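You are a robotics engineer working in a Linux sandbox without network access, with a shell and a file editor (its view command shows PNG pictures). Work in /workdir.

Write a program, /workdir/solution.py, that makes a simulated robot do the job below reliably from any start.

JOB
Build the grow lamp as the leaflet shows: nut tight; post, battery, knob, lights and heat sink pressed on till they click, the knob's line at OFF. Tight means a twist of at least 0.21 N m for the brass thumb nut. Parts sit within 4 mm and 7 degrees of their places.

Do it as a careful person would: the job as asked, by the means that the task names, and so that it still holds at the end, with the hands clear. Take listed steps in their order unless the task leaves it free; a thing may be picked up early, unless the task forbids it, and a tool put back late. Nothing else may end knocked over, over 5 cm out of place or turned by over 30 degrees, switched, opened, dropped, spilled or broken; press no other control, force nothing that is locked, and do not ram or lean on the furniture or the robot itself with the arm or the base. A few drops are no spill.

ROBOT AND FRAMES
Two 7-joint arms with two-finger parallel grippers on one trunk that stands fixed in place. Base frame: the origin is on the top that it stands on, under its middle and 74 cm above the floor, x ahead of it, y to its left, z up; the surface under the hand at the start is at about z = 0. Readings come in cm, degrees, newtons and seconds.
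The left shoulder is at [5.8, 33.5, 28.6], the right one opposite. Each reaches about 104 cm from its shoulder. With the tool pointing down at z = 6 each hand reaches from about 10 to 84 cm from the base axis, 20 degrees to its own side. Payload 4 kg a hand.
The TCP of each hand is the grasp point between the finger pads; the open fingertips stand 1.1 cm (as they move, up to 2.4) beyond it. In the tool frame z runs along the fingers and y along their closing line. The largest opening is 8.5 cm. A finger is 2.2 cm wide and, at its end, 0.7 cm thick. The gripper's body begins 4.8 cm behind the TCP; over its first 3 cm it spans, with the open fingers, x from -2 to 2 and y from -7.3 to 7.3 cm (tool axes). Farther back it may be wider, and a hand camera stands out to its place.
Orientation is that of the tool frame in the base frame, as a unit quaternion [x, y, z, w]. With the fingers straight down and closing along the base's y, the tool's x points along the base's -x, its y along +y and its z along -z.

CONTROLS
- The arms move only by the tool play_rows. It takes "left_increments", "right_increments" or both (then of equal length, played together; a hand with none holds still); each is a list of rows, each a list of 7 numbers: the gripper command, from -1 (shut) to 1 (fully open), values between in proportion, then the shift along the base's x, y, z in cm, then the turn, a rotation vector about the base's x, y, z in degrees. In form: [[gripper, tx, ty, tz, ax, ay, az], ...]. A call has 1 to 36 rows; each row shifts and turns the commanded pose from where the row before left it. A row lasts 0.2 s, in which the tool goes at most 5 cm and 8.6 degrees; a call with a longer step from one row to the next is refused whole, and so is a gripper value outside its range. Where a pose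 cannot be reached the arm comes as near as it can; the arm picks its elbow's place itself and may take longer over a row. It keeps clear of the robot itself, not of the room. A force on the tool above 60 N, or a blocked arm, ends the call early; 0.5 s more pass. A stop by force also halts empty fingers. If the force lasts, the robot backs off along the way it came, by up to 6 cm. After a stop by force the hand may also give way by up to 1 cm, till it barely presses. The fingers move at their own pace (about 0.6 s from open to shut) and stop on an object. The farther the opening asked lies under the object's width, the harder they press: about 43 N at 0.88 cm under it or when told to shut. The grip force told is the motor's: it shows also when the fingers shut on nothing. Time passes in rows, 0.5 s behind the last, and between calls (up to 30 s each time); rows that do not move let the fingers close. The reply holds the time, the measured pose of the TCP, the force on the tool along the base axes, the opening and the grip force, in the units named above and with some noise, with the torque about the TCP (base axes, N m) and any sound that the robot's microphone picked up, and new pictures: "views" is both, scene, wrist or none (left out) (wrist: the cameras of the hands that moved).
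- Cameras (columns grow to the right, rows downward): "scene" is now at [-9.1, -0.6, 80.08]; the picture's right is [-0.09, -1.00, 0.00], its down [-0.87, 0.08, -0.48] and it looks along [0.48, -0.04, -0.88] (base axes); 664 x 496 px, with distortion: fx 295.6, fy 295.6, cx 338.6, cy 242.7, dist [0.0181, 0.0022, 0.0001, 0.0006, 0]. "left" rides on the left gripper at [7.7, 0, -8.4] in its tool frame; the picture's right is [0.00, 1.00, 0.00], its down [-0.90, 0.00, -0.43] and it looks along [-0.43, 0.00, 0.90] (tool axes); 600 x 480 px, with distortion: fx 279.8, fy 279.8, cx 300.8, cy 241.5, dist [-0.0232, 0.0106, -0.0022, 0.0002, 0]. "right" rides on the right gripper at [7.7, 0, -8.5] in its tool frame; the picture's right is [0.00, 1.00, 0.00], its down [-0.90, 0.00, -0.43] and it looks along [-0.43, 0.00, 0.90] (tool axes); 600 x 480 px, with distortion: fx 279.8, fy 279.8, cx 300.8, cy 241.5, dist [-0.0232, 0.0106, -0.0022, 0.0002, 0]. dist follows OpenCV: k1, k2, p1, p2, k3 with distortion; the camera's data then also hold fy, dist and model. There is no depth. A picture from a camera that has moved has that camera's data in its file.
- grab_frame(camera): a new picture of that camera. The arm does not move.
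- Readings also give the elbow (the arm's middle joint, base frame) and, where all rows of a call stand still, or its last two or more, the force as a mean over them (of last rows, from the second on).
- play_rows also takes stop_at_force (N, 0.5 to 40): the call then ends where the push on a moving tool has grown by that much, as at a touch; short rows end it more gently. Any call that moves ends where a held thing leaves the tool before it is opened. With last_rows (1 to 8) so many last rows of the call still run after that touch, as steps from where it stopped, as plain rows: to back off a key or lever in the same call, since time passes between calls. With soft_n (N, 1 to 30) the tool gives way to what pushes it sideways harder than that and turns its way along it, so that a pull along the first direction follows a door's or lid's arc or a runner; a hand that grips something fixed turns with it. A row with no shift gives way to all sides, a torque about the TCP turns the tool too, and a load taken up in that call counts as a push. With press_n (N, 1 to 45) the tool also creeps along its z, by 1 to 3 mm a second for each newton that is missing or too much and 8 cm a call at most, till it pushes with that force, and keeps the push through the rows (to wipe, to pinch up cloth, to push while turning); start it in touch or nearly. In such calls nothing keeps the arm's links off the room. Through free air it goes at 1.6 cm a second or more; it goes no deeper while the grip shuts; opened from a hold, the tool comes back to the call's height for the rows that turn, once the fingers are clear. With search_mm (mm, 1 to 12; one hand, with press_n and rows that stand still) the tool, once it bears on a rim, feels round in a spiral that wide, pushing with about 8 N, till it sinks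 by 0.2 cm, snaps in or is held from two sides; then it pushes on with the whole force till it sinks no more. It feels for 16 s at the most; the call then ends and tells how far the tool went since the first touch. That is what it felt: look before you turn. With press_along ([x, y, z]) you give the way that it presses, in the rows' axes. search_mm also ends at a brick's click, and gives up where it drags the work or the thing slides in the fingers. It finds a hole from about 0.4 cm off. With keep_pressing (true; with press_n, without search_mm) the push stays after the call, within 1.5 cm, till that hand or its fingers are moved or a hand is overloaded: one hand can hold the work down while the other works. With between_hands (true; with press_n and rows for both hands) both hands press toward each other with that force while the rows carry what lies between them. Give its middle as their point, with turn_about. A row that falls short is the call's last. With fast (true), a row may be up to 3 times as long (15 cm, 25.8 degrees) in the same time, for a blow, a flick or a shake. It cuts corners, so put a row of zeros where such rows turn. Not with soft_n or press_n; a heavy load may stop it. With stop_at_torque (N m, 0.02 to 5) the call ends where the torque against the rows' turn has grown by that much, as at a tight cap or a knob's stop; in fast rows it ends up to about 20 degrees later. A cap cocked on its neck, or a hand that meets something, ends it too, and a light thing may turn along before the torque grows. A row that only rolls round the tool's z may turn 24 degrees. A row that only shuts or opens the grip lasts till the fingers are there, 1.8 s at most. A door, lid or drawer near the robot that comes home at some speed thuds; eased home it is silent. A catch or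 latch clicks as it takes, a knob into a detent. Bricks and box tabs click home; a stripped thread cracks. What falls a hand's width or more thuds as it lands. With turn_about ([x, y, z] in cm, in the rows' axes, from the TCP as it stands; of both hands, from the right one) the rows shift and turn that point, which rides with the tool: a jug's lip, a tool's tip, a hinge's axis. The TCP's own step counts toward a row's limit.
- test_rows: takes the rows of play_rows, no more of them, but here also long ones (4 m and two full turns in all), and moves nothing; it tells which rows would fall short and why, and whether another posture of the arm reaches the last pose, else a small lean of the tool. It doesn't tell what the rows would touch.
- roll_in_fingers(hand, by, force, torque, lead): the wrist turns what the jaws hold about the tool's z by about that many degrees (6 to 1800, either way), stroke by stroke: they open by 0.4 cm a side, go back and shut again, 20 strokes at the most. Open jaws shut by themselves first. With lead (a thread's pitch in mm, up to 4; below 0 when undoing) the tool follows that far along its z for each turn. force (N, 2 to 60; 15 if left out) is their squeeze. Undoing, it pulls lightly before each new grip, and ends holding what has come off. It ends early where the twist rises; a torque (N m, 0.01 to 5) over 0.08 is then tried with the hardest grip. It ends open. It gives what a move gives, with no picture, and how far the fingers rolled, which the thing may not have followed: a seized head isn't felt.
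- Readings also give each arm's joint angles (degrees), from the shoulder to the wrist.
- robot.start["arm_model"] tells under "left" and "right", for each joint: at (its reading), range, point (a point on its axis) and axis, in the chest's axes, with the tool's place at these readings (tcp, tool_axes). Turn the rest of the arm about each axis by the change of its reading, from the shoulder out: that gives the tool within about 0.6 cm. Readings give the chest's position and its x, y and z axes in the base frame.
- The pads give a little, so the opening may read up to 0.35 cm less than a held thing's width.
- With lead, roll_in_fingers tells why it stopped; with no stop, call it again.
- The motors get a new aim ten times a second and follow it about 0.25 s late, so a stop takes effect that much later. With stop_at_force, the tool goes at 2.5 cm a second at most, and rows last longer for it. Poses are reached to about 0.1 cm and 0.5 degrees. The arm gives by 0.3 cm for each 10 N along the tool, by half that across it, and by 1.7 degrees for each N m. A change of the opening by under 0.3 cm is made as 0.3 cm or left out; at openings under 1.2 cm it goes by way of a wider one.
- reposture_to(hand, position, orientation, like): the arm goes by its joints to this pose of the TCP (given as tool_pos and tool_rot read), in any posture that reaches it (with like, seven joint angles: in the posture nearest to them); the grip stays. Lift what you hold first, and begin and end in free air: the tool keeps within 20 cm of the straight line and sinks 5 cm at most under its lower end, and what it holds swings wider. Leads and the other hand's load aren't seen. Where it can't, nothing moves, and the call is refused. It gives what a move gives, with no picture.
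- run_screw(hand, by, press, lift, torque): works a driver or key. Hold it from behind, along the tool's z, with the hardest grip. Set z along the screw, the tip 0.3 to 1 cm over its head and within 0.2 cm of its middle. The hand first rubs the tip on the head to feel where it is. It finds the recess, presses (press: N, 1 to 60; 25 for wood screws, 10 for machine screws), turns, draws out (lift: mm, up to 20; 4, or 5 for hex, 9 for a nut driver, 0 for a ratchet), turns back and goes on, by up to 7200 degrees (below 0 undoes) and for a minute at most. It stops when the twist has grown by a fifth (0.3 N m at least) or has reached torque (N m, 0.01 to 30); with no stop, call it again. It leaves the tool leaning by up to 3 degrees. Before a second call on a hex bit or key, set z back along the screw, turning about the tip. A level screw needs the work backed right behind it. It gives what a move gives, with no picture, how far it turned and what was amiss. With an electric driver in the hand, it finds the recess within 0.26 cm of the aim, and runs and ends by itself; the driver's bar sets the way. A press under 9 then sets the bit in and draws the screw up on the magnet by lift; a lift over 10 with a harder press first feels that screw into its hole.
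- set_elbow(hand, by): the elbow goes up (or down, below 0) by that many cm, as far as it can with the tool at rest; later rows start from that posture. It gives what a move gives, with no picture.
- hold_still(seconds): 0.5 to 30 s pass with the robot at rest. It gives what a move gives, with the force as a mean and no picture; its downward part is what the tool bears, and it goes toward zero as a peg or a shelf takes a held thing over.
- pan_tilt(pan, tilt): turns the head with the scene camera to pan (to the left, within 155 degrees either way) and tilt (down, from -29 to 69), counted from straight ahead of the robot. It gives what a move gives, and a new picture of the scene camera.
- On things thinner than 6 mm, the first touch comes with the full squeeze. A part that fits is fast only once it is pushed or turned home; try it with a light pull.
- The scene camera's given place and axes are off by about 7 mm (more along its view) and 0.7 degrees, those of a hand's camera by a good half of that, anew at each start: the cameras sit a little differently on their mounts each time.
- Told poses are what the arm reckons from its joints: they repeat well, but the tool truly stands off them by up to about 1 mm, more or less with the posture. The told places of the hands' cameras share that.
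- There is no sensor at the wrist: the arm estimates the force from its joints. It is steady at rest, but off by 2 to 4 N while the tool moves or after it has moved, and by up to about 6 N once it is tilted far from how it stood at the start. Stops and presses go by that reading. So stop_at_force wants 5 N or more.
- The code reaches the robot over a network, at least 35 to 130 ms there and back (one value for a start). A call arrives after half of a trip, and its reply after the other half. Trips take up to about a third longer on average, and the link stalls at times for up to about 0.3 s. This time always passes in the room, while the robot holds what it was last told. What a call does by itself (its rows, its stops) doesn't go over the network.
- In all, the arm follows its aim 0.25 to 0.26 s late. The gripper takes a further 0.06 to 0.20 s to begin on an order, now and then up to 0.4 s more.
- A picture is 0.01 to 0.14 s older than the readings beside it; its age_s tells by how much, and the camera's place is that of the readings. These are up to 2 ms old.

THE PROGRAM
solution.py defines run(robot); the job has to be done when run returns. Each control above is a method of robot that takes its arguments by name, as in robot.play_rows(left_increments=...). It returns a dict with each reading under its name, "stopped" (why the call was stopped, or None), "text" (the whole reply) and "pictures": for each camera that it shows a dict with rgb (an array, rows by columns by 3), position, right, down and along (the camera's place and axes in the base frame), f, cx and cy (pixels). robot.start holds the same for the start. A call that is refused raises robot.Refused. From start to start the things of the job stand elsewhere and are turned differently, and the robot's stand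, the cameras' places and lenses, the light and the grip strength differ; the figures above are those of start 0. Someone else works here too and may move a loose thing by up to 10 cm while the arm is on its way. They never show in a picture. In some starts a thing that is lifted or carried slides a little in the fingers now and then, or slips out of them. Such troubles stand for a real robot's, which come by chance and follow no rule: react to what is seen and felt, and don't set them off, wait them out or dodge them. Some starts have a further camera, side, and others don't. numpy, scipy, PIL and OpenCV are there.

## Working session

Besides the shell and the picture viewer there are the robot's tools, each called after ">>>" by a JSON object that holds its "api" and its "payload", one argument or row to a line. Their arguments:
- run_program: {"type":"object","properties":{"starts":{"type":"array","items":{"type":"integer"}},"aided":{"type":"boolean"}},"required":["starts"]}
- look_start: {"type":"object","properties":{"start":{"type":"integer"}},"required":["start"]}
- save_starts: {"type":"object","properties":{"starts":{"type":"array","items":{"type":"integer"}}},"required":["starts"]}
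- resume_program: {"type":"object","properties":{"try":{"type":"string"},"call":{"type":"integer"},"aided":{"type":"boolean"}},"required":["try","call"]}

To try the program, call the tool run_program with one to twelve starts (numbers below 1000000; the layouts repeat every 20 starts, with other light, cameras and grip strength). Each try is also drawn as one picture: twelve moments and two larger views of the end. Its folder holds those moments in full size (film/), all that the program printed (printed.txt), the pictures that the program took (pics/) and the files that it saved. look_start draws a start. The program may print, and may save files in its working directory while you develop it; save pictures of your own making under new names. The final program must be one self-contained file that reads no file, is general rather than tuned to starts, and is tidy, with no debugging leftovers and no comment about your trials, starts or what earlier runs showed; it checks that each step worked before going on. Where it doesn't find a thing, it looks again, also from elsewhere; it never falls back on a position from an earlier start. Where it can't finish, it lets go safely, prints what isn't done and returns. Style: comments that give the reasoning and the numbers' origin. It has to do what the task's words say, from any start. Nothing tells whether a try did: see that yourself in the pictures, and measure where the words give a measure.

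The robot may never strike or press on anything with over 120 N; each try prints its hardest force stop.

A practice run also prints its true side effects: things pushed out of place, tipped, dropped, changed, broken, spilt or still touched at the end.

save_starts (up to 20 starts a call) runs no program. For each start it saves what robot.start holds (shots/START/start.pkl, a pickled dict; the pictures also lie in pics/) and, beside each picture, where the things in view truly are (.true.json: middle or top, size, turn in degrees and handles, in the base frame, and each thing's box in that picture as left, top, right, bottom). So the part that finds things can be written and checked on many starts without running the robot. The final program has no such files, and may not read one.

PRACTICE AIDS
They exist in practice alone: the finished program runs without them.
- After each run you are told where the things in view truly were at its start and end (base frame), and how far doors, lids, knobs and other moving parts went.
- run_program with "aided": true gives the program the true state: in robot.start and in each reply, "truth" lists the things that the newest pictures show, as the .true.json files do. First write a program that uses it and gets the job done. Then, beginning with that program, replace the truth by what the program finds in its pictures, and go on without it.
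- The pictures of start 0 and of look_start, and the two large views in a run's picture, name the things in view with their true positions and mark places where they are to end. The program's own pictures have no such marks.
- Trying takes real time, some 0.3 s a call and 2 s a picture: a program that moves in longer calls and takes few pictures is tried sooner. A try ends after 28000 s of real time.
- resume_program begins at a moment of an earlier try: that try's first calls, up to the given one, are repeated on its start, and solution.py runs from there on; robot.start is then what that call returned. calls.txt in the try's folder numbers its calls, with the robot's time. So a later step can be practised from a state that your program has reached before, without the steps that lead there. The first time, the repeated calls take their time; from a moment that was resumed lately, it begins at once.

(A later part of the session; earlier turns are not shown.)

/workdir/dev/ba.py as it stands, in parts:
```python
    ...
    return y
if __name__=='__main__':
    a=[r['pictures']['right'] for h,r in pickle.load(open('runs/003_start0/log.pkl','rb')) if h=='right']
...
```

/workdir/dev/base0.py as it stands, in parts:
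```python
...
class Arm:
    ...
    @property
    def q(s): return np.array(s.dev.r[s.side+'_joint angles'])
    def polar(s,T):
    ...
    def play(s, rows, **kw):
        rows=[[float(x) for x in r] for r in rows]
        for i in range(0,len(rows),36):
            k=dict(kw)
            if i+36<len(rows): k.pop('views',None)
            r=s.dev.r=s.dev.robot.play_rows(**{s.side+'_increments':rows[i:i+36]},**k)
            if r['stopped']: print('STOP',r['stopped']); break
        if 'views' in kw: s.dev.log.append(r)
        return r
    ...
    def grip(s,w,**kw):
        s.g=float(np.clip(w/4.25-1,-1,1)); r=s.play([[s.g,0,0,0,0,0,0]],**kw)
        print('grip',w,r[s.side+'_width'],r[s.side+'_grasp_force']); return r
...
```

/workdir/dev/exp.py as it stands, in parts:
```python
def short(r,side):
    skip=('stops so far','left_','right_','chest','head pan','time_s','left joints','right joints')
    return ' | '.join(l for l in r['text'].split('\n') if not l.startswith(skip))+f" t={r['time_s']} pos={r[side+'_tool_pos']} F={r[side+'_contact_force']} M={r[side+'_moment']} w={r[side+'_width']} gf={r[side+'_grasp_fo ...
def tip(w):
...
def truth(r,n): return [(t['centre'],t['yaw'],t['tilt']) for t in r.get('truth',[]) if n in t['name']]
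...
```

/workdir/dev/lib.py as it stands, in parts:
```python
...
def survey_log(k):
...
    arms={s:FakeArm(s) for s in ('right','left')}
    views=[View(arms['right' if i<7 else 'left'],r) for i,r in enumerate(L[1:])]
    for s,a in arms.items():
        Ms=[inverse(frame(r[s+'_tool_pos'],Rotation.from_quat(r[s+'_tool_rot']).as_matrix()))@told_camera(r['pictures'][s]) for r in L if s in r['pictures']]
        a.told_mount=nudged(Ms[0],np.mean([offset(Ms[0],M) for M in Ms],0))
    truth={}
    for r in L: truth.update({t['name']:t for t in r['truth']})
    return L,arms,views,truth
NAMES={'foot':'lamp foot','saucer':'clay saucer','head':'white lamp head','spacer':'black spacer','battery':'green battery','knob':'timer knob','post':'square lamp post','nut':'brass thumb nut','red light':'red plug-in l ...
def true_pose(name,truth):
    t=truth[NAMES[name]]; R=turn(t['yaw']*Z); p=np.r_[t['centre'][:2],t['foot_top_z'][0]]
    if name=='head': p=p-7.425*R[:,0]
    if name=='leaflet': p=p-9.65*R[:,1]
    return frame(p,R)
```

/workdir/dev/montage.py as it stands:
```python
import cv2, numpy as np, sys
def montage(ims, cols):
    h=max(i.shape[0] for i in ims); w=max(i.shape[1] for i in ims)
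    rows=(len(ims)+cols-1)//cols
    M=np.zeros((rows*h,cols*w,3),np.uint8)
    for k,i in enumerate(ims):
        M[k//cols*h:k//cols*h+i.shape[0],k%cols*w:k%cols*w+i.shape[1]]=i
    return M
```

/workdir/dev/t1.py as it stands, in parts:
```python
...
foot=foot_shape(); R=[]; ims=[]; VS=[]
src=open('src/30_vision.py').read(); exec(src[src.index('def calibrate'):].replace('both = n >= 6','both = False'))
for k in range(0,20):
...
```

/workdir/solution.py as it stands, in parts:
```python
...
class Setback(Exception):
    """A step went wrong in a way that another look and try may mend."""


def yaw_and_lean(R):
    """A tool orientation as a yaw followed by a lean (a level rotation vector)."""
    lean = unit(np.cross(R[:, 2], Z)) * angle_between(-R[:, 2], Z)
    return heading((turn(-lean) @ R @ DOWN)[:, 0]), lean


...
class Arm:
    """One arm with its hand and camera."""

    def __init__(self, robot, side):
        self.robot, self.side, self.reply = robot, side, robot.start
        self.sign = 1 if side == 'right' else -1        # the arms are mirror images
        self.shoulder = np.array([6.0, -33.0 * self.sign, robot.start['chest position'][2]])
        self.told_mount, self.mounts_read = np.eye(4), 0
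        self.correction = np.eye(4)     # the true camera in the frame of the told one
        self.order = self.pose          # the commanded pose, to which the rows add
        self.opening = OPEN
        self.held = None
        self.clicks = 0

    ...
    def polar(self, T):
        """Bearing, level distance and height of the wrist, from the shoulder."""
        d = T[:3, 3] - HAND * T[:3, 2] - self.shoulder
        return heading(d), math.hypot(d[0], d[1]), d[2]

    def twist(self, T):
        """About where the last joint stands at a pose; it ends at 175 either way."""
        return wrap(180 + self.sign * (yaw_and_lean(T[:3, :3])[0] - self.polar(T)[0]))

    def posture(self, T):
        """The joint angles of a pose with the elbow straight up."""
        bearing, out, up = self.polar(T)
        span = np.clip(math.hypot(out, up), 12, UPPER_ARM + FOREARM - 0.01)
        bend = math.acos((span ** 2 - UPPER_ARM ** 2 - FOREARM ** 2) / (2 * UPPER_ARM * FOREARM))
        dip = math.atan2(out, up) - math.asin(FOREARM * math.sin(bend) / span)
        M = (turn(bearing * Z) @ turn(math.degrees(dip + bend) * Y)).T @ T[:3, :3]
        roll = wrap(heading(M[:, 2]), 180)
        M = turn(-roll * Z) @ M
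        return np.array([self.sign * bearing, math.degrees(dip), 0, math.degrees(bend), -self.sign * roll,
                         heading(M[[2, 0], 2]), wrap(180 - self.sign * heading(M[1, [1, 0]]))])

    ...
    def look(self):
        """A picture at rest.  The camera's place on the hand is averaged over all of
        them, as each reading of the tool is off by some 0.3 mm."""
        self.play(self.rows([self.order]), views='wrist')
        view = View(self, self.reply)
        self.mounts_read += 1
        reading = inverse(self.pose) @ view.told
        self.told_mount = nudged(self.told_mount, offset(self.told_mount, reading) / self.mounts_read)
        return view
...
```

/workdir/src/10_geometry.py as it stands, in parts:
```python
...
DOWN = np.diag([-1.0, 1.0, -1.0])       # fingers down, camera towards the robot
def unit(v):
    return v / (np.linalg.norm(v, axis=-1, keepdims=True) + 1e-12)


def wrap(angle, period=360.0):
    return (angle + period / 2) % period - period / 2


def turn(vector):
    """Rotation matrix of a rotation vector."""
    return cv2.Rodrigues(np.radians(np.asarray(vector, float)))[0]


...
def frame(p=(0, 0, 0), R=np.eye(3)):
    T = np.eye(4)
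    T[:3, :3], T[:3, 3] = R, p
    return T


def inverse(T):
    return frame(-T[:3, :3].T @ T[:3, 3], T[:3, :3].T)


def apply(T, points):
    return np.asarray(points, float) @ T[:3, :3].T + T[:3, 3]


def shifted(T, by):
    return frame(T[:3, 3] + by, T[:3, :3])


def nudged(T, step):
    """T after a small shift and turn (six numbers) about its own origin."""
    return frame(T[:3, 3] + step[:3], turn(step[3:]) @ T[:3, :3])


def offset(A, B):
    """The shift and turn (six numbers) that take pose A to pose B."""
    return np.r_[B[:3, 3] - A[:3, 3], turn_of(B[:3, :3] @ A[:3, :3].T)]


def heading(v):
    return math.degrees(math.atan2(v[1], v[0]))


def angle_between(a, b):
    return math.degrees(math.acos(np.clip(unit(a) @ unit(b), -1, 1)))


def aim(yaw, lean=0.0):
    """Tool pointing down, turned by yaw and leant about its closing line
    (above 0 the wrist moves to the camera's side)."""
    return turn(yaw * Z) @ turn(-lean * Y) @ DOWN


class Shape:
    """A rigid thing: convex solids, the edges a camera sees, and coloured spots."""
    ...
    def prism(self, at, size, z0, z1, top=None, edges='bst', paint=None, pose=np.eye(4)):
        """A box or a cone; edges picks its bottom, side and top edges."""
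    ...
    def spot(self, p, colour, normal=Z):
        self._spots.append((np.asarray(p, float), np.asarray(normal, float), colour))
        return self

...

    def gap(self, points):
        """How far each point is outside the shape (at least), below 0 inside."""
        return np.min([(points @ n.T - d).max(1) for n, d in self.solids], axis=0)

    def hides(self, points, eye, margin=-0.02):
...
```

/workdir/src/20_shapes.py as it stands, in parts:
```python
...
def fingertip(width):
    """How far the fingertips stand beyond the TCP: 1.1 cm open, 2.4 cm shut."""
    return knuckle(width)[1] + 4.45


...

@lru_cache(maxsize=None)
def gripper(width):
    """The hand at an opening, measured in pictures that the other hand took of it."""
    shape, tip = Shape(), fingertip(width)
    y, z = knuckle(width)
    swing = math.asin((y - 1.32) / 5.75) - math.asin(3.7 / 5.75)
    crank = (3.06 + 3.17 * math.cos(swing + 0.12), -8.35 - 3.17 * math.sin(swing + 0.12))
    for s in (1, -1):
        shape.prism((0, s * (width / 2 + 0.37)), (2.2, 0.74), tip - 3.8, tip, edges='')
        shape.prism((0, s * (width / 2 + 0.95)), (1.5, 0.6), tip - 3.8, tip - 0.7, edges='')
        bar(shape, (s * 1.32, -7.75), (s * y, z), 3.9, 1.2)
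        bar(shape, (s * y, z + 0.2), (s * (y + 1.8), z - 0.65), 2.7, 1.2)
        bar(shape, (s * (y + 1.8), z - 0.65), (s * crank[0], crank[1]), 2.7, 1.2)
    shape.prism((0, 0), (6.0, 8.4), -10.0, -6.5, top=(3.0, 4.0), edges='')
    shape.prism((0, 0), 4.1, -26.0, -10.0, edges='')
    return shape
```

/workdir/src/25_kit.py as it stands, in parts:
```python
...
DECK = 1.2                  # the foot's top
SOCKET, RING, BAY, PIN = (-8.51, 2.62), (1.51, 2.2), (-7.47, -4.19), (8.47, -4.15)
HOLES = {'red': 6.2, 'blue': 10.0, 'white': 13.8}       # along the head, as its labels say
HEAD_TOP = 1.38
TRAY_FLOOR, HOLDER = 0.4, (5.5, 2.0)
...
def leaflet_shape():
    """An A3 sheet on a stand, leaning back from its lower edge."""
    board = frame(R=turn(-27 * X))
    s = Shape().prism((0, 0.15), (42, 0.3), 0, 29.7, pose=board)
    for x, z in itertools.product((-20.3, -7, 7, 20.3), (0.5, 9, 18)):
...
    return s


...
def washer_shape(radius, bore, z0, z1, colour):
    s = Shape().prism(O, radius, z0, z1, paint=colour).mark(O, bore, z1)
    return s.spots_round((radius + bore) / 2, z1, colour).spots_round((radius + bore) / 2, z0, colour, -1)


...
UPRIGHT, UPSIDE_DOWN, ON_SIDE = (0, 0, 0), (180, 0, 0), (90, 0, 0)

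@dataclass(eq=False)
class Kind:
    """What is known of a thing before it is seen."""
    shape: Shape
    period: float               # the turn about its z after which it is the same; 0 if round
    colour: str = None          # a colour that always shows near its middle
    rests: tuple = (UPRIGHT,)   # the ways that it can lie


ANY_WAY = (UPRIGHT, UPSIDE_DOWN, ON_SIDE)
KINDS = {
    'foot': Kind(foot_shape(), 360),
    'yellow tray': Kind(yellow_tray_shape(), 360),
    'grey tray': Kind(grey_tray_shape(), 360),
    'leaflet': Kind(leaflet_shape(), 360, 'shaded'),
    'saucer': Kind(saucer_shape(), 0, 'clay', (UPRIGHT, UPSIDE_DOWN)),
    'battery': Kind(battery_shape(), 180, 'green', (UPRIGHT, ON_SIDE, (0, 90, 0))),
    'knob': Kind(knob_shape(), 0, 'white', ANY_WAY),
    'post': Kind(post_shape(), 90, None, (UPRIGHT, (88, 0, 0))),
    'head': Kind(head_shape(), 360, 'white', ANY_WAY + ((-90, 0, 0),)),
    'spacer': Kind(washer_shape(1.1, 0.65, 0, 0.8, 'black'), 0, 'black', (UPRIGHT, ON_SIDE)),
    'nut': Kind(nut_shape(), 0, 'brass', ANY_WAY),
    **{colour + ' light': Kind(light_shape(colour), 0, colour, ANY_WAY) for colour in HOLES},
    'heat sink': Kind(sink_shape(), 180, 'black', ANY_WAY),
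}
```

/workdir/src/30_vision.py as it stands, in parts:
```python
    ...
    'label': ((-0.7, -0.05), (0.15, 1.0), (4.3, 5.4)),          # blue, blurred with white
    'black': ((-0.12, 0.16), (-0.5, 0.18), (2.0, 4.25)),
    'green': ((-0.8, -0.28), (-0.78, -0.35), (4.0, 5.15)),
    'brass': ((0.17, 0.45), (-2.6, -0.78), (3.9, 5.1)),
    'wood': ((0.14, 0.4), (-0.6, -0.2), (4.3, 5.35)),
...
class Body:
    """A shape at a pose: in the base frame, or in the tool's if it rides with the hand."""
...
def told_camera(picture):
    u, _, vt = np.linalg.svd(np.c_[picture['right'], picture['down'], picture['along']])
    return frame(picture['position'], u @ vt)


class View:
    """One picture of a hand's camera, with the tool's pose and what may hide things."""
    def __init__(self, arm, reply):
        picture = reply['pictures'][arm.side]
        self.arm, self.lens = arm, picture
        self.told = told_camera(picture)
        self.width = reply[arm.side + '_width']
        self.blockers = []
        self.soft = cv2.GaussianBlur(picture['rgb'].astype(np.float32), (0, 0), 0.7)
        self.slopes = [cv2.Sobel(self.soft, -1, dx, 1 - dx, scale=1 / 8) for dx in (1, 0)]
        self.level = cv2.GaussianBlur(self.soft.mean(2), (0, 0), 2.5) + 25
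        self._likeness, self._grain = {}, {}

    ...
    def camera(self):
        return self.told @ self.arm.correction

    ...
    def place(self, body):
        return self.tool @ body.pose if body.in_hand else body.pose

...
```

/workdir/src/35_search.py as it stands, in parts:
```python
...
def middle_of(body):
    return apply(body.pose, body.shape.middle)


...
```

```bash
cd /workdir; grep -h -o -E "stopped in row[^|]*" runs/0*/printed.txt | cut -c1-330 | sort | uniq | head -5
python3 - <<'E'
g=open('src/10_geometry.py').read()
g=g.replace('''    def gap(self, points):
        """How far each point is outside the shape (at least), below 0 inside."""
        return np.min([(points @ n.T - d).max(1) for n, d in self.solids], axis=0)
''','''    def gaps(self, points):
        """How far each point is outside each solid (at least), below 0 inside."""
        return np.array([(points @ n.T - d).max(1) for n, d in self.solids])

    def way_out(self, points, way, margin=0.0):
        """How far each point must go that way to be past the shape, grown by margin."""
        need = np.zeros(len(points))
        for n, d in self.solids:
            slope = n @ way
            slope[np.abs(slope) < 1e-6] = 1e-6
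            cross = (d + margin - points @ n.T) / slope
            enter, leave = cross[:, slope < 0].max(1), cross[:, slope > 0].min(1)
            need = np.maximum(need, np.where(enter < leave, leave, 0))
        return need
''')
open('src/10_geometry.py','w').write(g)

s=open('src/20_shapes.py').read()
s=s.replace('''@lru_cache(maxsize=None)
def gripper(width):
    """The hand at an opening, measured in pictures that the other hand took of it."""
''','''@lru_cache(maxsize=None)
def gripper(width, whole=False):
    """The hand at an opening, measured in pictures that the other hand took of it:
    what its own camera sees of it, or the whole with cameras and wrist, a little large."""
''')
s=s.replace('''    shape.prism((0, 0), 4.1, -26.0, -10.0, edges='')
''','''    shape.prism((0, 0), 4.1, -13.0, -10.0, edges='')
    if whole:
        shape.prism((6.9, 0), (7.8, 5.4), -12.5, -7.4, edges='')
        shape.prism((2.3, 0), (14.0, 10.4), -17.0, -12.5, edges='')
        shape.prism((0, 0), (10.0, 10.0), -36.0, -17.0, edges='')
''')
open('src/20_shapes.py','w').write(s)

v=open('src/30_vision.py').read()
v=v.replace("""    'black': ((-0.12, 0.16), (-0.5, 0.18), (2.0, 4.25)),
""","""    'paper': ((-0.08, 0.1), (-0.1, 0.1), (4.4, 5.6)),
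    'black': ((-0.12, 0.16), (-0.5, 0.18), (2.0, 4.25)),
    'dark': ((-0.06, 0.18), (-0.55, 0.16), (3.0, 4.6)),
""").replace("'brass': ((0.17, 0.45), (-2.6, -0.78), (3.9, 5.1))","'brass': ((0.12, 0.45), (-2.6, -0.85), (3.9, 5.3))")
v=v.replace("self.width = reply[arm.side + '_width']","self.width = round(reply[arm.side + '_width'], 1)")
open('src/30_vision.py','w').write(v)

k=open('src/25_kit.py').read()
k=k.replace("""        s.spot(apply(board, (x, 0, z)), 'shaded', -board[:3, 1])
    return s""","""        s.spot(apply(board, (x, 0, z)), 'paper', -board[:3, 1])
    for x in np.linspace(-20, 20, 9):       # the bare table just before it tells its depth
        s.spot(apply(board, (x, 0, 0.5)), 'paper', -board[:3, 1]).spot((x, -1.2, 0), 'wood')
    return s.spot((-22.5, 1, 0), 'wood').spot((22.5, 1, 0), 'wood')""").replace("(-20.3, -7, 7, 20.3), (0.5, 9, 18))","(-20.3, 20.3), (4, 9, 14))")
k=k.replace("Kind(leaflet_shape(), 360, 'shaded')","Kind(leaflet_shape(), 360)")
k=k.replace("Kind(washer_shape(1.1, 0.65, 0, 0.8, 'black'), 0, 'black',","Kind(washer_shape(1.1, 0.65, 0, 0.8, 'dark'), 0, 'dark',")
k+='''

@dataclass(eq=False)
class Hold:
    """A way to take a part: across width, with the pads on the band from low to high."""
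    width: float
    low: float
    high: float
    yaws: tuple = tuple(range(0, 360, 15))      # of the tool about the part's z
    x: float = 0.0
    cost: float = 0.0

    @property
    def middle(self):
        return np.array([self.x, 0, (self.low + self.high) / 2])


@dataclass(eq=False)
class Step:
    """One step of the leaflet."""
    part: str
    on: str             # what carries it
    seat: tuple         # where its origin ends, in that thing's frame
    entry: float        # how far above that it first meets anything
    proud: float        # how far above that it rests before it clicks; None if it doesn't
    holds: tuple
    period: float = 0   # it may be seated at any multiple of this turn; 0 at any turn


ACROSS, ALONG = (0, 180), (90, 270)
STEPS = (
    Step('saucer', 'foot', (*RING, DECK), 0.3, None, (Hold(7.8, 0.7, 2.0),)),
    Step('battery', 'foot', (*BAY, DECK), 0.8, 0.15,
         (Hold(2.8, 1.1, 2.8, ACROSS), Hold(5.0, 1.1, 2.8, ALONG, cost=0.5)), 180),
    Step('knob', 'foot', (*PIN, DECK), 1.0, 0.25, (Hold(2.8, 0.35, 1.6),), 360),
    Step('post', 'foot', (*SOCKET, DECK), 3.4, 0.15,
         (Hold(1.2, 12.6, 14.35, ACROSS + ALONG), Hold(1.8, 8.5, 11.0, ACROSS + ALONG, cost=2)), 90),
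    Step('head', 'post', (0, 0, 12.5), 4.1, None,
         (Hold(2.7, 0.35, 2.0, ACROSS), Hold(4.8, 0.2, 1.38, ACROSS, 7.4, 1.5)), 360),
    Step('spacer', 'head', (0, 0, 2.0), 2.1, None, (Hold(2.2, 0.15, 0.8),)),
    Step('nut', 'head', (0, 0, 2.8), 1.3, None, (Hold(3.0, 0.4, 1.4),)),
    *(Step(colour + ' light', 'head', (x, 0, 0.33), 1.05, 0.4, (Hold(2.6, 1.2, 2.2),)) for colour, x in HOLES.items()),
    Step('heat sink', 'head', (10, 0, HEAD_TOP), 1.15, 0.15, (Hold(4.7, 0.5, 2.4, ACROSS),), 180),
)
'''
open('src/25_kit.py','w').write(k)
E
cat > src/50_arm.py <<'E'


# ---------------------------------------------------------------- the arms

UPPER_ARM, FOREARM, HAND = 42.1, 31.45, 30.95       # link lengths in arm_model
NEAREST, FARTHEST = 25.5, 72.0      # wrist from shoulder, a little inside the elbow's range
OPEN = 8.5
GIVE = 0.05                         # cm by which a pressing arm's order leads it, per newton


class Setback(Exception):
    """A step went wrong in a way that another look and try may mend."""


def yaw_and_lean(R):
    """A tool orientation as a yaw followed by a lean (a level rotation vector)."""
    lean = unit(np.cross(R[:, 2], Z)) * angle_between(-R[:, 2], Z)
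    return heading((turn(-lean) @ R @ DOWN)[:, 0]), lean


def apart(A, B, cm, degrees):
    d = offset(A, B)
    return np.linalg.norm(d[:3]) > cm or np.linalg.norm(d[3:]) > degrees


class Arm:
    """One arm with its hand and camera."""

    def __init__(self, robot, side):
        self.robot, self.side, self.reply = robot, side, robot.start
        self.sign = 1 if side == 'right' else -1        # the arms are mirror images
        self.shoulder = np.array([6.0, -33.0 * self.sign, robot.start['chest position'][2]])
        self.told_mount = inverse(self.pose) @ told_camera(robot.start['pictures'][side])
        self.mounts_read = 0
        self.correction = np.eye(4)     # the true camera in the frame of the told one
        self.order = self.pose          # the commanded pose, to which the rows add
        self.opening = OPEN
        self.held = None                # the body in the fingers
        self.clicks = 0

    @property
    def pose(self):
        R = Rotation.from_quat(self.reply[self.side + '_tool_rot']).as_matrix()
        return frame(self.reply[self.side + '_tool_pos'], R)

    @property
    def width(self):
        return self.reply[self.side + '_width']

    @property
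    def joints(self):
        return np.array(self.reply[self.side + '_joint angles'])

    @property
    def mount(self):
        return self.told_mount @ self.correction

    def polar(self, T):
        """Bearing, level distance and height of the wrist, from the shoulder."""
        d = T[:3, 3] - HAND * T[:3, 2] - self.shoulder
        return heading(d), math.hypot(d[0], d[1]), d[2]

    def twist(self, T):
        """About where the last joint stands at a pose; it ends at 175 either way."""
        return wrap(180 + self.sign * (yaw_and_lean(T[:3, :3])[0] - self.polar(T)[0]))

    def posture(self, T):
        """The joint angles of a pose with the elbow straight up."""
        bearing, out, up = self.polar(T)
        span = np.clip(math.hypot(out, up), 12, UPPER_ARM + FOREARM - 0.01)
        bend = math.acos((span ** 2 - UPPER_ARM ** 2 - FOREARM ** 2) / (2 * UPPER_ARM * FOREARM))
        dip = math.atan2(out, up) - math.asin(FOREARM * math.sin(bend) / span)
        M = (turn(bearing * Z) @ turn(math.degrees(dip + bend) * Y)).T @ T[:3, :3]
        roll = wrap(heading(M[:, 2]), 180)
        M = turn(-roll * Z) @ M
        return np.array([self.sign * bearing, math.degrees(dip), 0, math.degrees(bend), -self.sign * roll,
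                         heading(M[[2, 0], 2]), wrap(180 - self.sign * heading(M[1, [1, 0]]))])

    def strain(self, T):
        """What a pose costs: nothing in the middle of the joints' ranges, more near
        their ends or with the upper arm plumb, infinite out of reach."""
        _, out, up = self.polar(T)
        span = math.hypot(out, up)
        if not NEAREST <= span <= FARTHEST or out < 12:
            return np.inf
        q = self.posture(T)
        twist = max(abs(self.twist(T)), abs(q[6]))
        if twist > 150 or abs(q[5]) > 108:
            return np.inf
        return (max(0, twist - 120) / 60 + max(0, 8 - q[1]) / 10 + max(0, span - 68) / 6
                + max(0, 28 - span) / 6 + max(0, 20 - abs(q[5])) / 20)

    def swing(self, A, B, bulge=0.0):
        """Poses from A to B along which the wrist circles the shoulder, bulging out
        midway, and the last joint keeps off its ends."""
        ends = []
        for T in (A, B):
            bearing, out, up = self.polar(T)
            yaw = bearing + self.sign * (self.twist(T) - 180)
            ends.append(np.r_[bearing, out, up, yaw, yaw_and_lean(T[:3, :3])[1]])
        change = np.abs(ends[1] - ends[0])
        steps = max((np.linalg.norm(B[:3, 3] - A[:3, 3]) + abs(bulge)) / 2.5, (change[3] + np.linalg.norm(change[4:])) / 8)
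        poses = []
        for share in np.linspace(0, 1, int(steps) + 2):
            bearing, out, up, yaw, *lean = ends[0] + share * (ends[1] - ends[0])
            R = turn(lean) @ aim(yaw)
            wrist = turn(bearing * Z) @ [out + bulge * math.sin(math.pi * share), 0, up]
            poses.append(frame(self.shoulder + wrist + HAND * R[:, 2], R))
        return poses

    def row(self, step=np.zeros(6)):
        return [self.opening / 4.25 - 1, *map(float, step)]

    def take(self, reply):
        self.reply = reply
        self.clicks += any(line.startswith('heard') and 'snap' in line
                           for line in reply['text'].splitlines())
        return reply

    def play(self, rows, **options):
        return self.take(self.robot.play_rows(**{self.side + '_increments': rows}, **options))

    def move(self, path, step=4.5, **options):
        """Follows the poses.  Gives False if it was stopped or fell short."""
        rows, ends = [], []
        for A, B in zip([self.order] + path, path):
            d = offset(A, B)
            n = int(max(np.linalg.norm(d[:3]) / step, np.linalg.norm(d[3:]) / 8.4)) + 1
            rows += [self.row(d / n)] * n
            ends += [nudged(A, d * (i + 1) / n) for i in range(n)]
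        for i in range(0, len(rows), 36):
            stopped = self.play(rows[i:i + 36], **options)['stopped']
            goal = ends[i:i + 36][-1]
            if stopped or apart(goal, self.pose, 1.0, 4):
                self.order = self.pose
                return False
            # The arm ends some 0.3 mm off its order, anew each time; an offset that
            # lasts means that the order was misjudged, as it is after a press.
            self.order = nudged(goal, offset(goal, self.pose) * (1 if apart(goal, self.pose, 0.17, 1) else 0.25))
        return True

    def fingers(self, opening):
        self.opening = min(opening, OPEN)
        self.play([self.row()])

    def press(self, force, rows=7, **options):
        """Pushes straight down with that force, and stays pushing."""
        stopped = self.play([self.row()] * rows, press_n=force, press_along=[0, 0, -1], **options)['stopped']
        felt = 0 if stopped else np.clip(self.reply[self.side + '_contact_force'][2], 0, force)
        self.order = shifted(self.pose, -GIVE * felt * Z)

    def repose(self):
        """Puts the elbow back up, with the tool ending where it is."""
        self.take(self.robot.reposture_to(
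            hand=self.side, position=self.order[:3, 3].tolist(), like=self.posture(self.order).tolist(),
            orientation=Rotation.from_matrix(self.order[:3, :3]).as_quat().tolist()))

    def look(self):
        """A picture at rest.  The camera's place on the hand is averaged over all of
        them, as each reading of the tool is off by some 0.3 mm."""
        self.play([self.row()], views='wrist')
        view = View(self, self.reply)
        self.mounts_read += 1
        reading = inverse(self.pose) @ view.told
        self.told_mount = nudged(self.told_mount, offset(self.told_mount, reading) / self.mounts_read)
        return view
E
cat > src/60_scene.py <<'E'


# ---------------------------------------------------------------- the table and what is on it

TABLE = Body(Shape().prism((40, 0), (200, 200), -10, 0, edges=''), np.eye(4))
TRUNK = Body(Shape().prism(O, 7, 0, 70, edges='').prism((6, 33), 6, 0, 36, edges='')
             .prism((6, -33), 6, 0, 36, edges=''), np.eye(4))


def nearby(a, b, room, way=None):
    """Whether two bodies' bounding spheres come within room, or would along a way."""
    d = middle_of(b) - middle_of(a)
    if way is not None:
        d = d - max(d @ way, 0) * way
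    return np.linalg.norm(d) < a.shape.radius + b.shape.radius + room


def skin_near(a, b, room, way=None):
    """The points of a's skin that may matter to b, in b's frame."""
    if a is TABLE:
        return np.zeros((0, 3))
    P = apply(inverse(b.pose) @ a.pose, a.shape.skin)
    d = P - b.shape.middle
    if way is not None:
        d = np.cross(d, way @ b.pose[:3, :3])
    return P[(d * d).sum(1) < (b.shape.radius + room) ** 2]


def crowding(mover, obstacles):
    """A cost that grows as the mover nears things, infinite where it would touch."""
    cost = 0.0
    for other in obstacles:
        if nearby(mover, other, 1.5):
            for a, b in ((mover, other), (other, mover)):
                P = skin_near(a, b, 1.5)
                gaps = b.shape.gaps(P).min(1, initial=9)
                if gaps.min() < 0.06:
                    return np.inf
                cost += 0.5 * np.exp(-(gaps if b is other else gaps.min()) / 0.4).sum()
    return cost


def way_clear(mover, obstacles, way, margin):
    """How far the mover must go that way to be past all things by the margin."""
    need = 0.0
    for other in obstacles:
        if nearby(mover, other, 2 * margin, way):
            for a, b, w in ((mover, other, way), (other, mover, -way)):
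                P = skin_near(a, b, 2 * margin, w)
                need = max(need, b.shape.way_out(P, w @ b.pose[:3, :3], margin).max(initial=0))
    return need


class Scene:
    """Where each thing was last seen, and which parts are on the lamp."""

    def __init__(self):
        self.things, self.built = {}, []

    def others(self, *names):
        return [body for name, body in self.things.items() if name not in names]

    def put(self, name, body):
        """Notes a thing's place.  What is built onto the foot goes along with it."""
        if name == 'foot' and self.built:
            change = body.pose @ inverse(self.things[name].pose)
            for part in self.built:
                self.things[part] = Body(self.things[part].shape, change @ self.things[part].pose)
        self.things[name] = body

    def ground(self, name, centre, reach):
        """Gives the places where a thing may rest within reach of the centre, by their step."""
        def places(step):
            P = np.mgrid[-reach:reach:step, -reach:reach:step, 0:1].reshape(3, -1).T
            P = P[np.hypot(P[:, 0], P[:, 1]) <= reach] + [centre[0], centre[1], 0]
            P = P[(P[:, 0] > 2) & (P[:, 0] < 72)]
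            for other, body in self.things.items():
                q = apply(inverse(body.pose), P)
                if other == name or KINDS[name].shape.radius > 12:
                    continue
                if other == 'leaflet':          # its pictures of the parts must not be taken for them
                    P = P[(q[:, 1] < 0) | (np.abs(q[:, 0]) > 21 + q[:, 1])]
                elif other == 'foot':
                    P[(np.abs(q[:, :2]) < (11.5, 7)).all(1), 2] = DECK
                elif 'tray' in other:
                    P[(np.abs(q[:, :2]) < (12.2, 14.2)).all(1), 2] = TRAY_FLOOR
                else:
                    taken = np.linalg.norm(q - body.shape.middle, axis=1) < body.shape.radius + 1
                    taken[taken] = body.shape.gaps(q[taken] + 0.5 * body.pose[2, :3]).min(0) < 0.3
                    P = P[~taken]
            return P
        return places

    def seat(self, step):
        """The pose in which a part is to end."""
        foot, carrier = self.things['foot'].pose, self.things[step.on].pose
        if step.part in ('spacer', 'nut'):      # they go on the stud, while the loose head droops on it
            return frame(apply(carrier, (0, 0, 2)) + (step.seat[2] - 2) * Z, foot[:3, :3])
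        if step.part == 'head':                 # the square post may stand any of four ways round
            spin = round(offset(carrier, foot)[5] / 90) * 90
            carrier = carrier @ frame(R=turn(spin * Z))
        return carrier @ frame(step.seat)
E
cat > src/70_plan.py <<'E'


# ---------------------------------------------------------------- planning

STANDOFF = 4.0          # the hand waits this far back from a part to look at it
LEANS = (0, 10, -10, 20, -20, 30, -30, 45, -45, 60, -60, 75, -75, 90, -90, 105, -105, 120, -120, 135, -135,
         150, -150, 165, -165, 180)


@dataclass(eq=False)
class Plan:
    arm: Arm
    hold: Hold
    grasp: np.ndarray       # the tool in the part's frame
    opening: float
    goal: np.ndarray        # the pose in which the part is to be let go
    cost: float


def hand_at(T, width):
    return Body(gripper(round(min(width, OPEN), 1), True), T)


def backed(T, by):
    return shifted(T, -by * T[:3, 2])


def slant(T):
    return angle_between(T[:3, 2], -Z)


def pose_cost(arm, T, widths, obstacles):
    """What it costs to bring the hand to a pose along its z and to work the fingers there."""
    cost = max(arm.strain(T), arm.strain(backed(T, STANDOFF)), arm.strain(shifted(T, 5 * Z))) + slant(T) / 20
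    for width in widths:
        if cost < np.inf:
            cost += crowding(hand_at(T, width), obstacles) / len(widths)
    if cost < np.inf and way_clear(hand_at(T, max(widths)), obstacles, -T[:3, 2], 0) > 0:
        return np.inf
    return cost


def grasp_pose(hold, yaw, lean, depth):
    """The tool in the part's frame, with the fingertips depth past the band's middle."""
    R = aim(yaw, lean)
    return frame(hold.middle + (depth - fingertip(hold.width)) * R[:, 2], R)


def plan_move(arms, part, holds, goal, period, obstacles, leans=LEANS):
    """The best way to take a part and bring it to the goal, or to any turn of the goal
    about its z by a multiple of period.  None if no arm can do it in one grip."""
    styles = []
    for arm, hold, lean in itertools.product(arms, holds, leans):
        half = (hold.high - hold.low) / 2
        there = slant(goal @ frame(R=aim(0, lean)))
        here = min(slant(part.pose @ frame(R=aim(yaw, lean))) for yaw in hold.yaws)
        for depth in np.arange(half, -0.25, -max(0.15, half / 5)) if max(here, there) < 62 else ():
            cost = hold.cost + 1.3 * (half - depth) / half
            styles.append((cost + (here + there) / 20, cost, arm, hold, lean, depth))
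    best = None
    for least, cost, arm, hold, lean, depth in sorted(styles, key=lambda style: style[0]):
        if best and least + 1.0 > best.cost:        # the floor's nearness alone costs about 1
            break
        if crowding(hand_at(part.pose @ grasp_pose(hold, hold.yaws[0], lean, depth), hold.width + 0.7), [part]) == np.inf:
            continue

        @lru_cache(maxsize=None)
        def placing(yaw):
            return pose_cost(arm, goal @ grasp_pose(hold, yaw, lean, depth), (hold.width, hold.width + 1.2), obstacles)

        for yaw in hold.yaws:
            grasp = grasp_pose(hold, yaw, lean, depth)
            T = part.pose @ grasp
            if slant(T) > 62 or arm.strain(T) == np.inf:
                continue
            spin = min(range(0, 360, period or 15), key=lambda spin: placing((yaw + spin) % 360))
            for room, tight in ((1.8, 0), (0.9, 0.5)):
                total = cost + tight + placing((yaw + spin) % 360)
                if total < (best.cost if best else np.inf):
                    total += pose_cost(arm, T, (hold.width, hold.width + room), obstacles)
                    if total < (best.cost if best else np.inf):
                        best = Plan(arm, hold, grasp, hold.width + room, goal @ frame(R=turn(spin * Z)), total)
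    return best


def plan_poke(arms, point, obstacles):
    """An arm, and a pose that sets the lowest edge of its shut fingertips on the point."""
    best = (np.inf, None, None)
    for lean in LEANS[:9]:
        for (rank, arm), yaw in itertools.product(enumerate(arms), range(0, 360, 20)):
            R = aim(yaw, lean)
            T = frame(point - fingertip(0) * R[:, 2] - np.sign(R[2, 0].round(3)) * -0.9 * R[:, 0], R)
            cost = rank + pose_cost(arm, T, (0,), obstacles) + abs(arm.twist(T) - arm.twist(arm.order)) / 300
            best = min(best, (cost, arm, T), key=lambda option: option[0])
        if best[0] < 2 + abs(lean) / 20:
            break
    return best[1:]


def plan_route(arm, T, obstacles):
    """Poses to T: straight up, over whatever is in the way, and straight down.  A part
    is carried low, and round tall things rather than over them."""
    best = (np.inf, None)
    for bulge in (0, -7, 7, -14, 14) if arm.held else (0,):
        poses = arm.swing(arm.order, T, bulge)
        lifts = []
        for P in poses:
            movers = [hand_at(P, max(arm.width, arm.opening))]
            movers += [Body(arm.held.shape, P @ arm.held.pose)] if arm.held else []
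            lifts.append(max(way_clear(mover, obstacles, Z, 1.3 if arm.held else 2.0) for mover in movers))
        # The arm follows a quarter of a second late and cuts corners: so it rises two
        # poses early, sinks as many late, and waits a row at either end.
        heights = np.array([P[2, 3] for P in poses])
        tops = np.where(np.array(lifts) > 0, heights + lifts, 0)
        lifts = np.maximum(maximum_filter(tops, 5, mode='nearest') - heights, 0)
        poses = [shifted(P, lift * Z) for P, lift in zip(poses, lifts)]
        beyond = sum(not NEAREST - 1 < math.hypot(*arm.polar(P)[1:]) < FARTHEST + 1 for P in poses)
        cost = lifts.mean() + abs(bulge) / 7 + 10 * beyond
        best = min(best, (cost, poses[:1] + poses + poses[-1:] + [T]), key=lambda option: option[0])
        if lifts.max() < 4 and not beyond:
            break
    return best[1]
E
cat > dev/t5.py <<'E'
from lib import *
import time
class Rb: pass
def scene_of(k):
    r=pickle.load(open(f'shots/{k}/start.pkl','rb')); L=pickle.load(open(sorted(glob.glob(f'/workdir/runs/01[12]_start{k}/log.pkl'))[-1],'rb')); truth={}
    for x in L: truth.update({t['name']:t for t in x['truth']})
    rb=Rb(); rb.start=L[0]; arms=[Arm(rb,s) for s in ('right','left')]; sc=Scene()
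    for n in NAMES:
        T=true_pose(n,truth); t=truth[NAMES[n]]
        if t['tilt']>45: R=turn(t['yaw']*Z)@turn(ON_SIDE); T=frame(np.array(t['centre'])-R@KINDS[n].shape.middle,R)
        sc.put(n,Body(KINDS[n].shape,T))
    return arms,sc
if __name__=='__main__':
  for k in map(int,sys.argv[1:]):
    arms,sc=scene_of(k); out=[]; t0=time.time()
    for st in STEPS:
        t=time.time(); seat=sc.seat(st); b=sc.things[st.part]
        p=plan_move(arms,b,st.holds,shifted(seat,(st.proud or 0)*Z),st.period,sc.others(st.part)+[TABLE,TRUNK],(0,) if st.part=='nut' else LEANS)
        out.append(f"{st.part[:4]}:{p.arm.side[0]}{slant(b.pose@p.grasp):.0f}/{apply(p.grasp,(0,0,fingertip(p.hold.width)))[2]-p.hold.low:.1f}{'n'*(p.opening<p.hold.width+1)}/{p.cost:.1f}" if p else st.part+':NONE')
        sc.put(st.part,Body(b.shape,seat))
    print(k,*out,f'{time.time()-t0:.0f}s',flush=True)
E
export OMP_NUM_THREADS=1; python3 dev/t5.py 0 4 & python3 dev/t5.py 15 9; wait
```

```text
stopped in row 15 (right hand): the arm was blocked (hand on the other arm); the commanded pose is now the measured one
stopped in row 3 (right hand): the force on the tool passed its limit at 60 N (the readings are from after the stop); the commanded pose is now the measured one
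stopped in row 3 (right hand): the force on the tool passed its limit at 60 N (the readings are from after the stop); the commanded pose is now the measured one t=102.4 pos=[20.53, -8.16, 3.58] F=[-2.1, -1.1, 0.7] M=[0.03, -0.31, -0.09] w=2.8 gf=42.6
stopped in row 6 (right hand): the force on the tool changed by as much as was asked; the commanded pose now lies on the row's line, as far along as the tool got
stopped in row 6 (right hand): the force on the tool changed by as much as was asked; the commanded pose now lies on the row's line, as far along as the tool got t=21.9 pos=[29.16, -4.64, 3.54] F=[-1.8, 0.7, 1.3] M=[-0.12, -0.12, 0.07] w=7.76 gf=42.6
0 sauc:l0/0.0/0.7 batt:r0/0.0/0.4 knob:r0/0.0/1.0 post:r0/0.0/0.0 head:r0/0.0/0.7 spac:r0/-0.0/1.5 nut:r0/-0.0/0.5 red :l0/0.0/0.9 blue:l0/0.0/0.7 whit:l0/0.0/1.3 heat:l0/0.0/0.5 4s
15 sauc:r0/0.0/0.6 batt:r0/0.0/0.4 knob:l0/0.0/0.9 post:r0/0.0/0.0 head:r0/0.0/0.7 spac:r0/-0.0/1.4 nut:r0/-0.0/0.5 red :l0/0.0/0.9 blue:r10/0.0/1.8 whit:l47/0.7/9.0 heat:r0/0.0/0.9 5s
9 sauc:r0/0.0/0.9 batt:r0/0.0/0.4 knob:r0/0.0/0.8 post:r0/0.0/0.0 head:r0/0.0/0.7 spac:r0/-0.0/1.4 nut:r0/-0.0/0.5 red :l0/0.0/0.8 blue:l0/0.0/0.7 whit:r10/0.0/2.5 heat:l0/0.0/0.5 4s
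4 sauc:l0/0.0/0.7 batt:r0/0.0/0.4 knob:r0/0.0/0.8 post:r0/0.0/0.0 head:r0/0.0/0.7 spac:r0/-0.0/1.5 nut:r0/-0.0/0.5 red light:NONE blue:l0/0.0/0.7 whit:l0/0.0/1.4 heat:l10/0.0/1.5 5s
```

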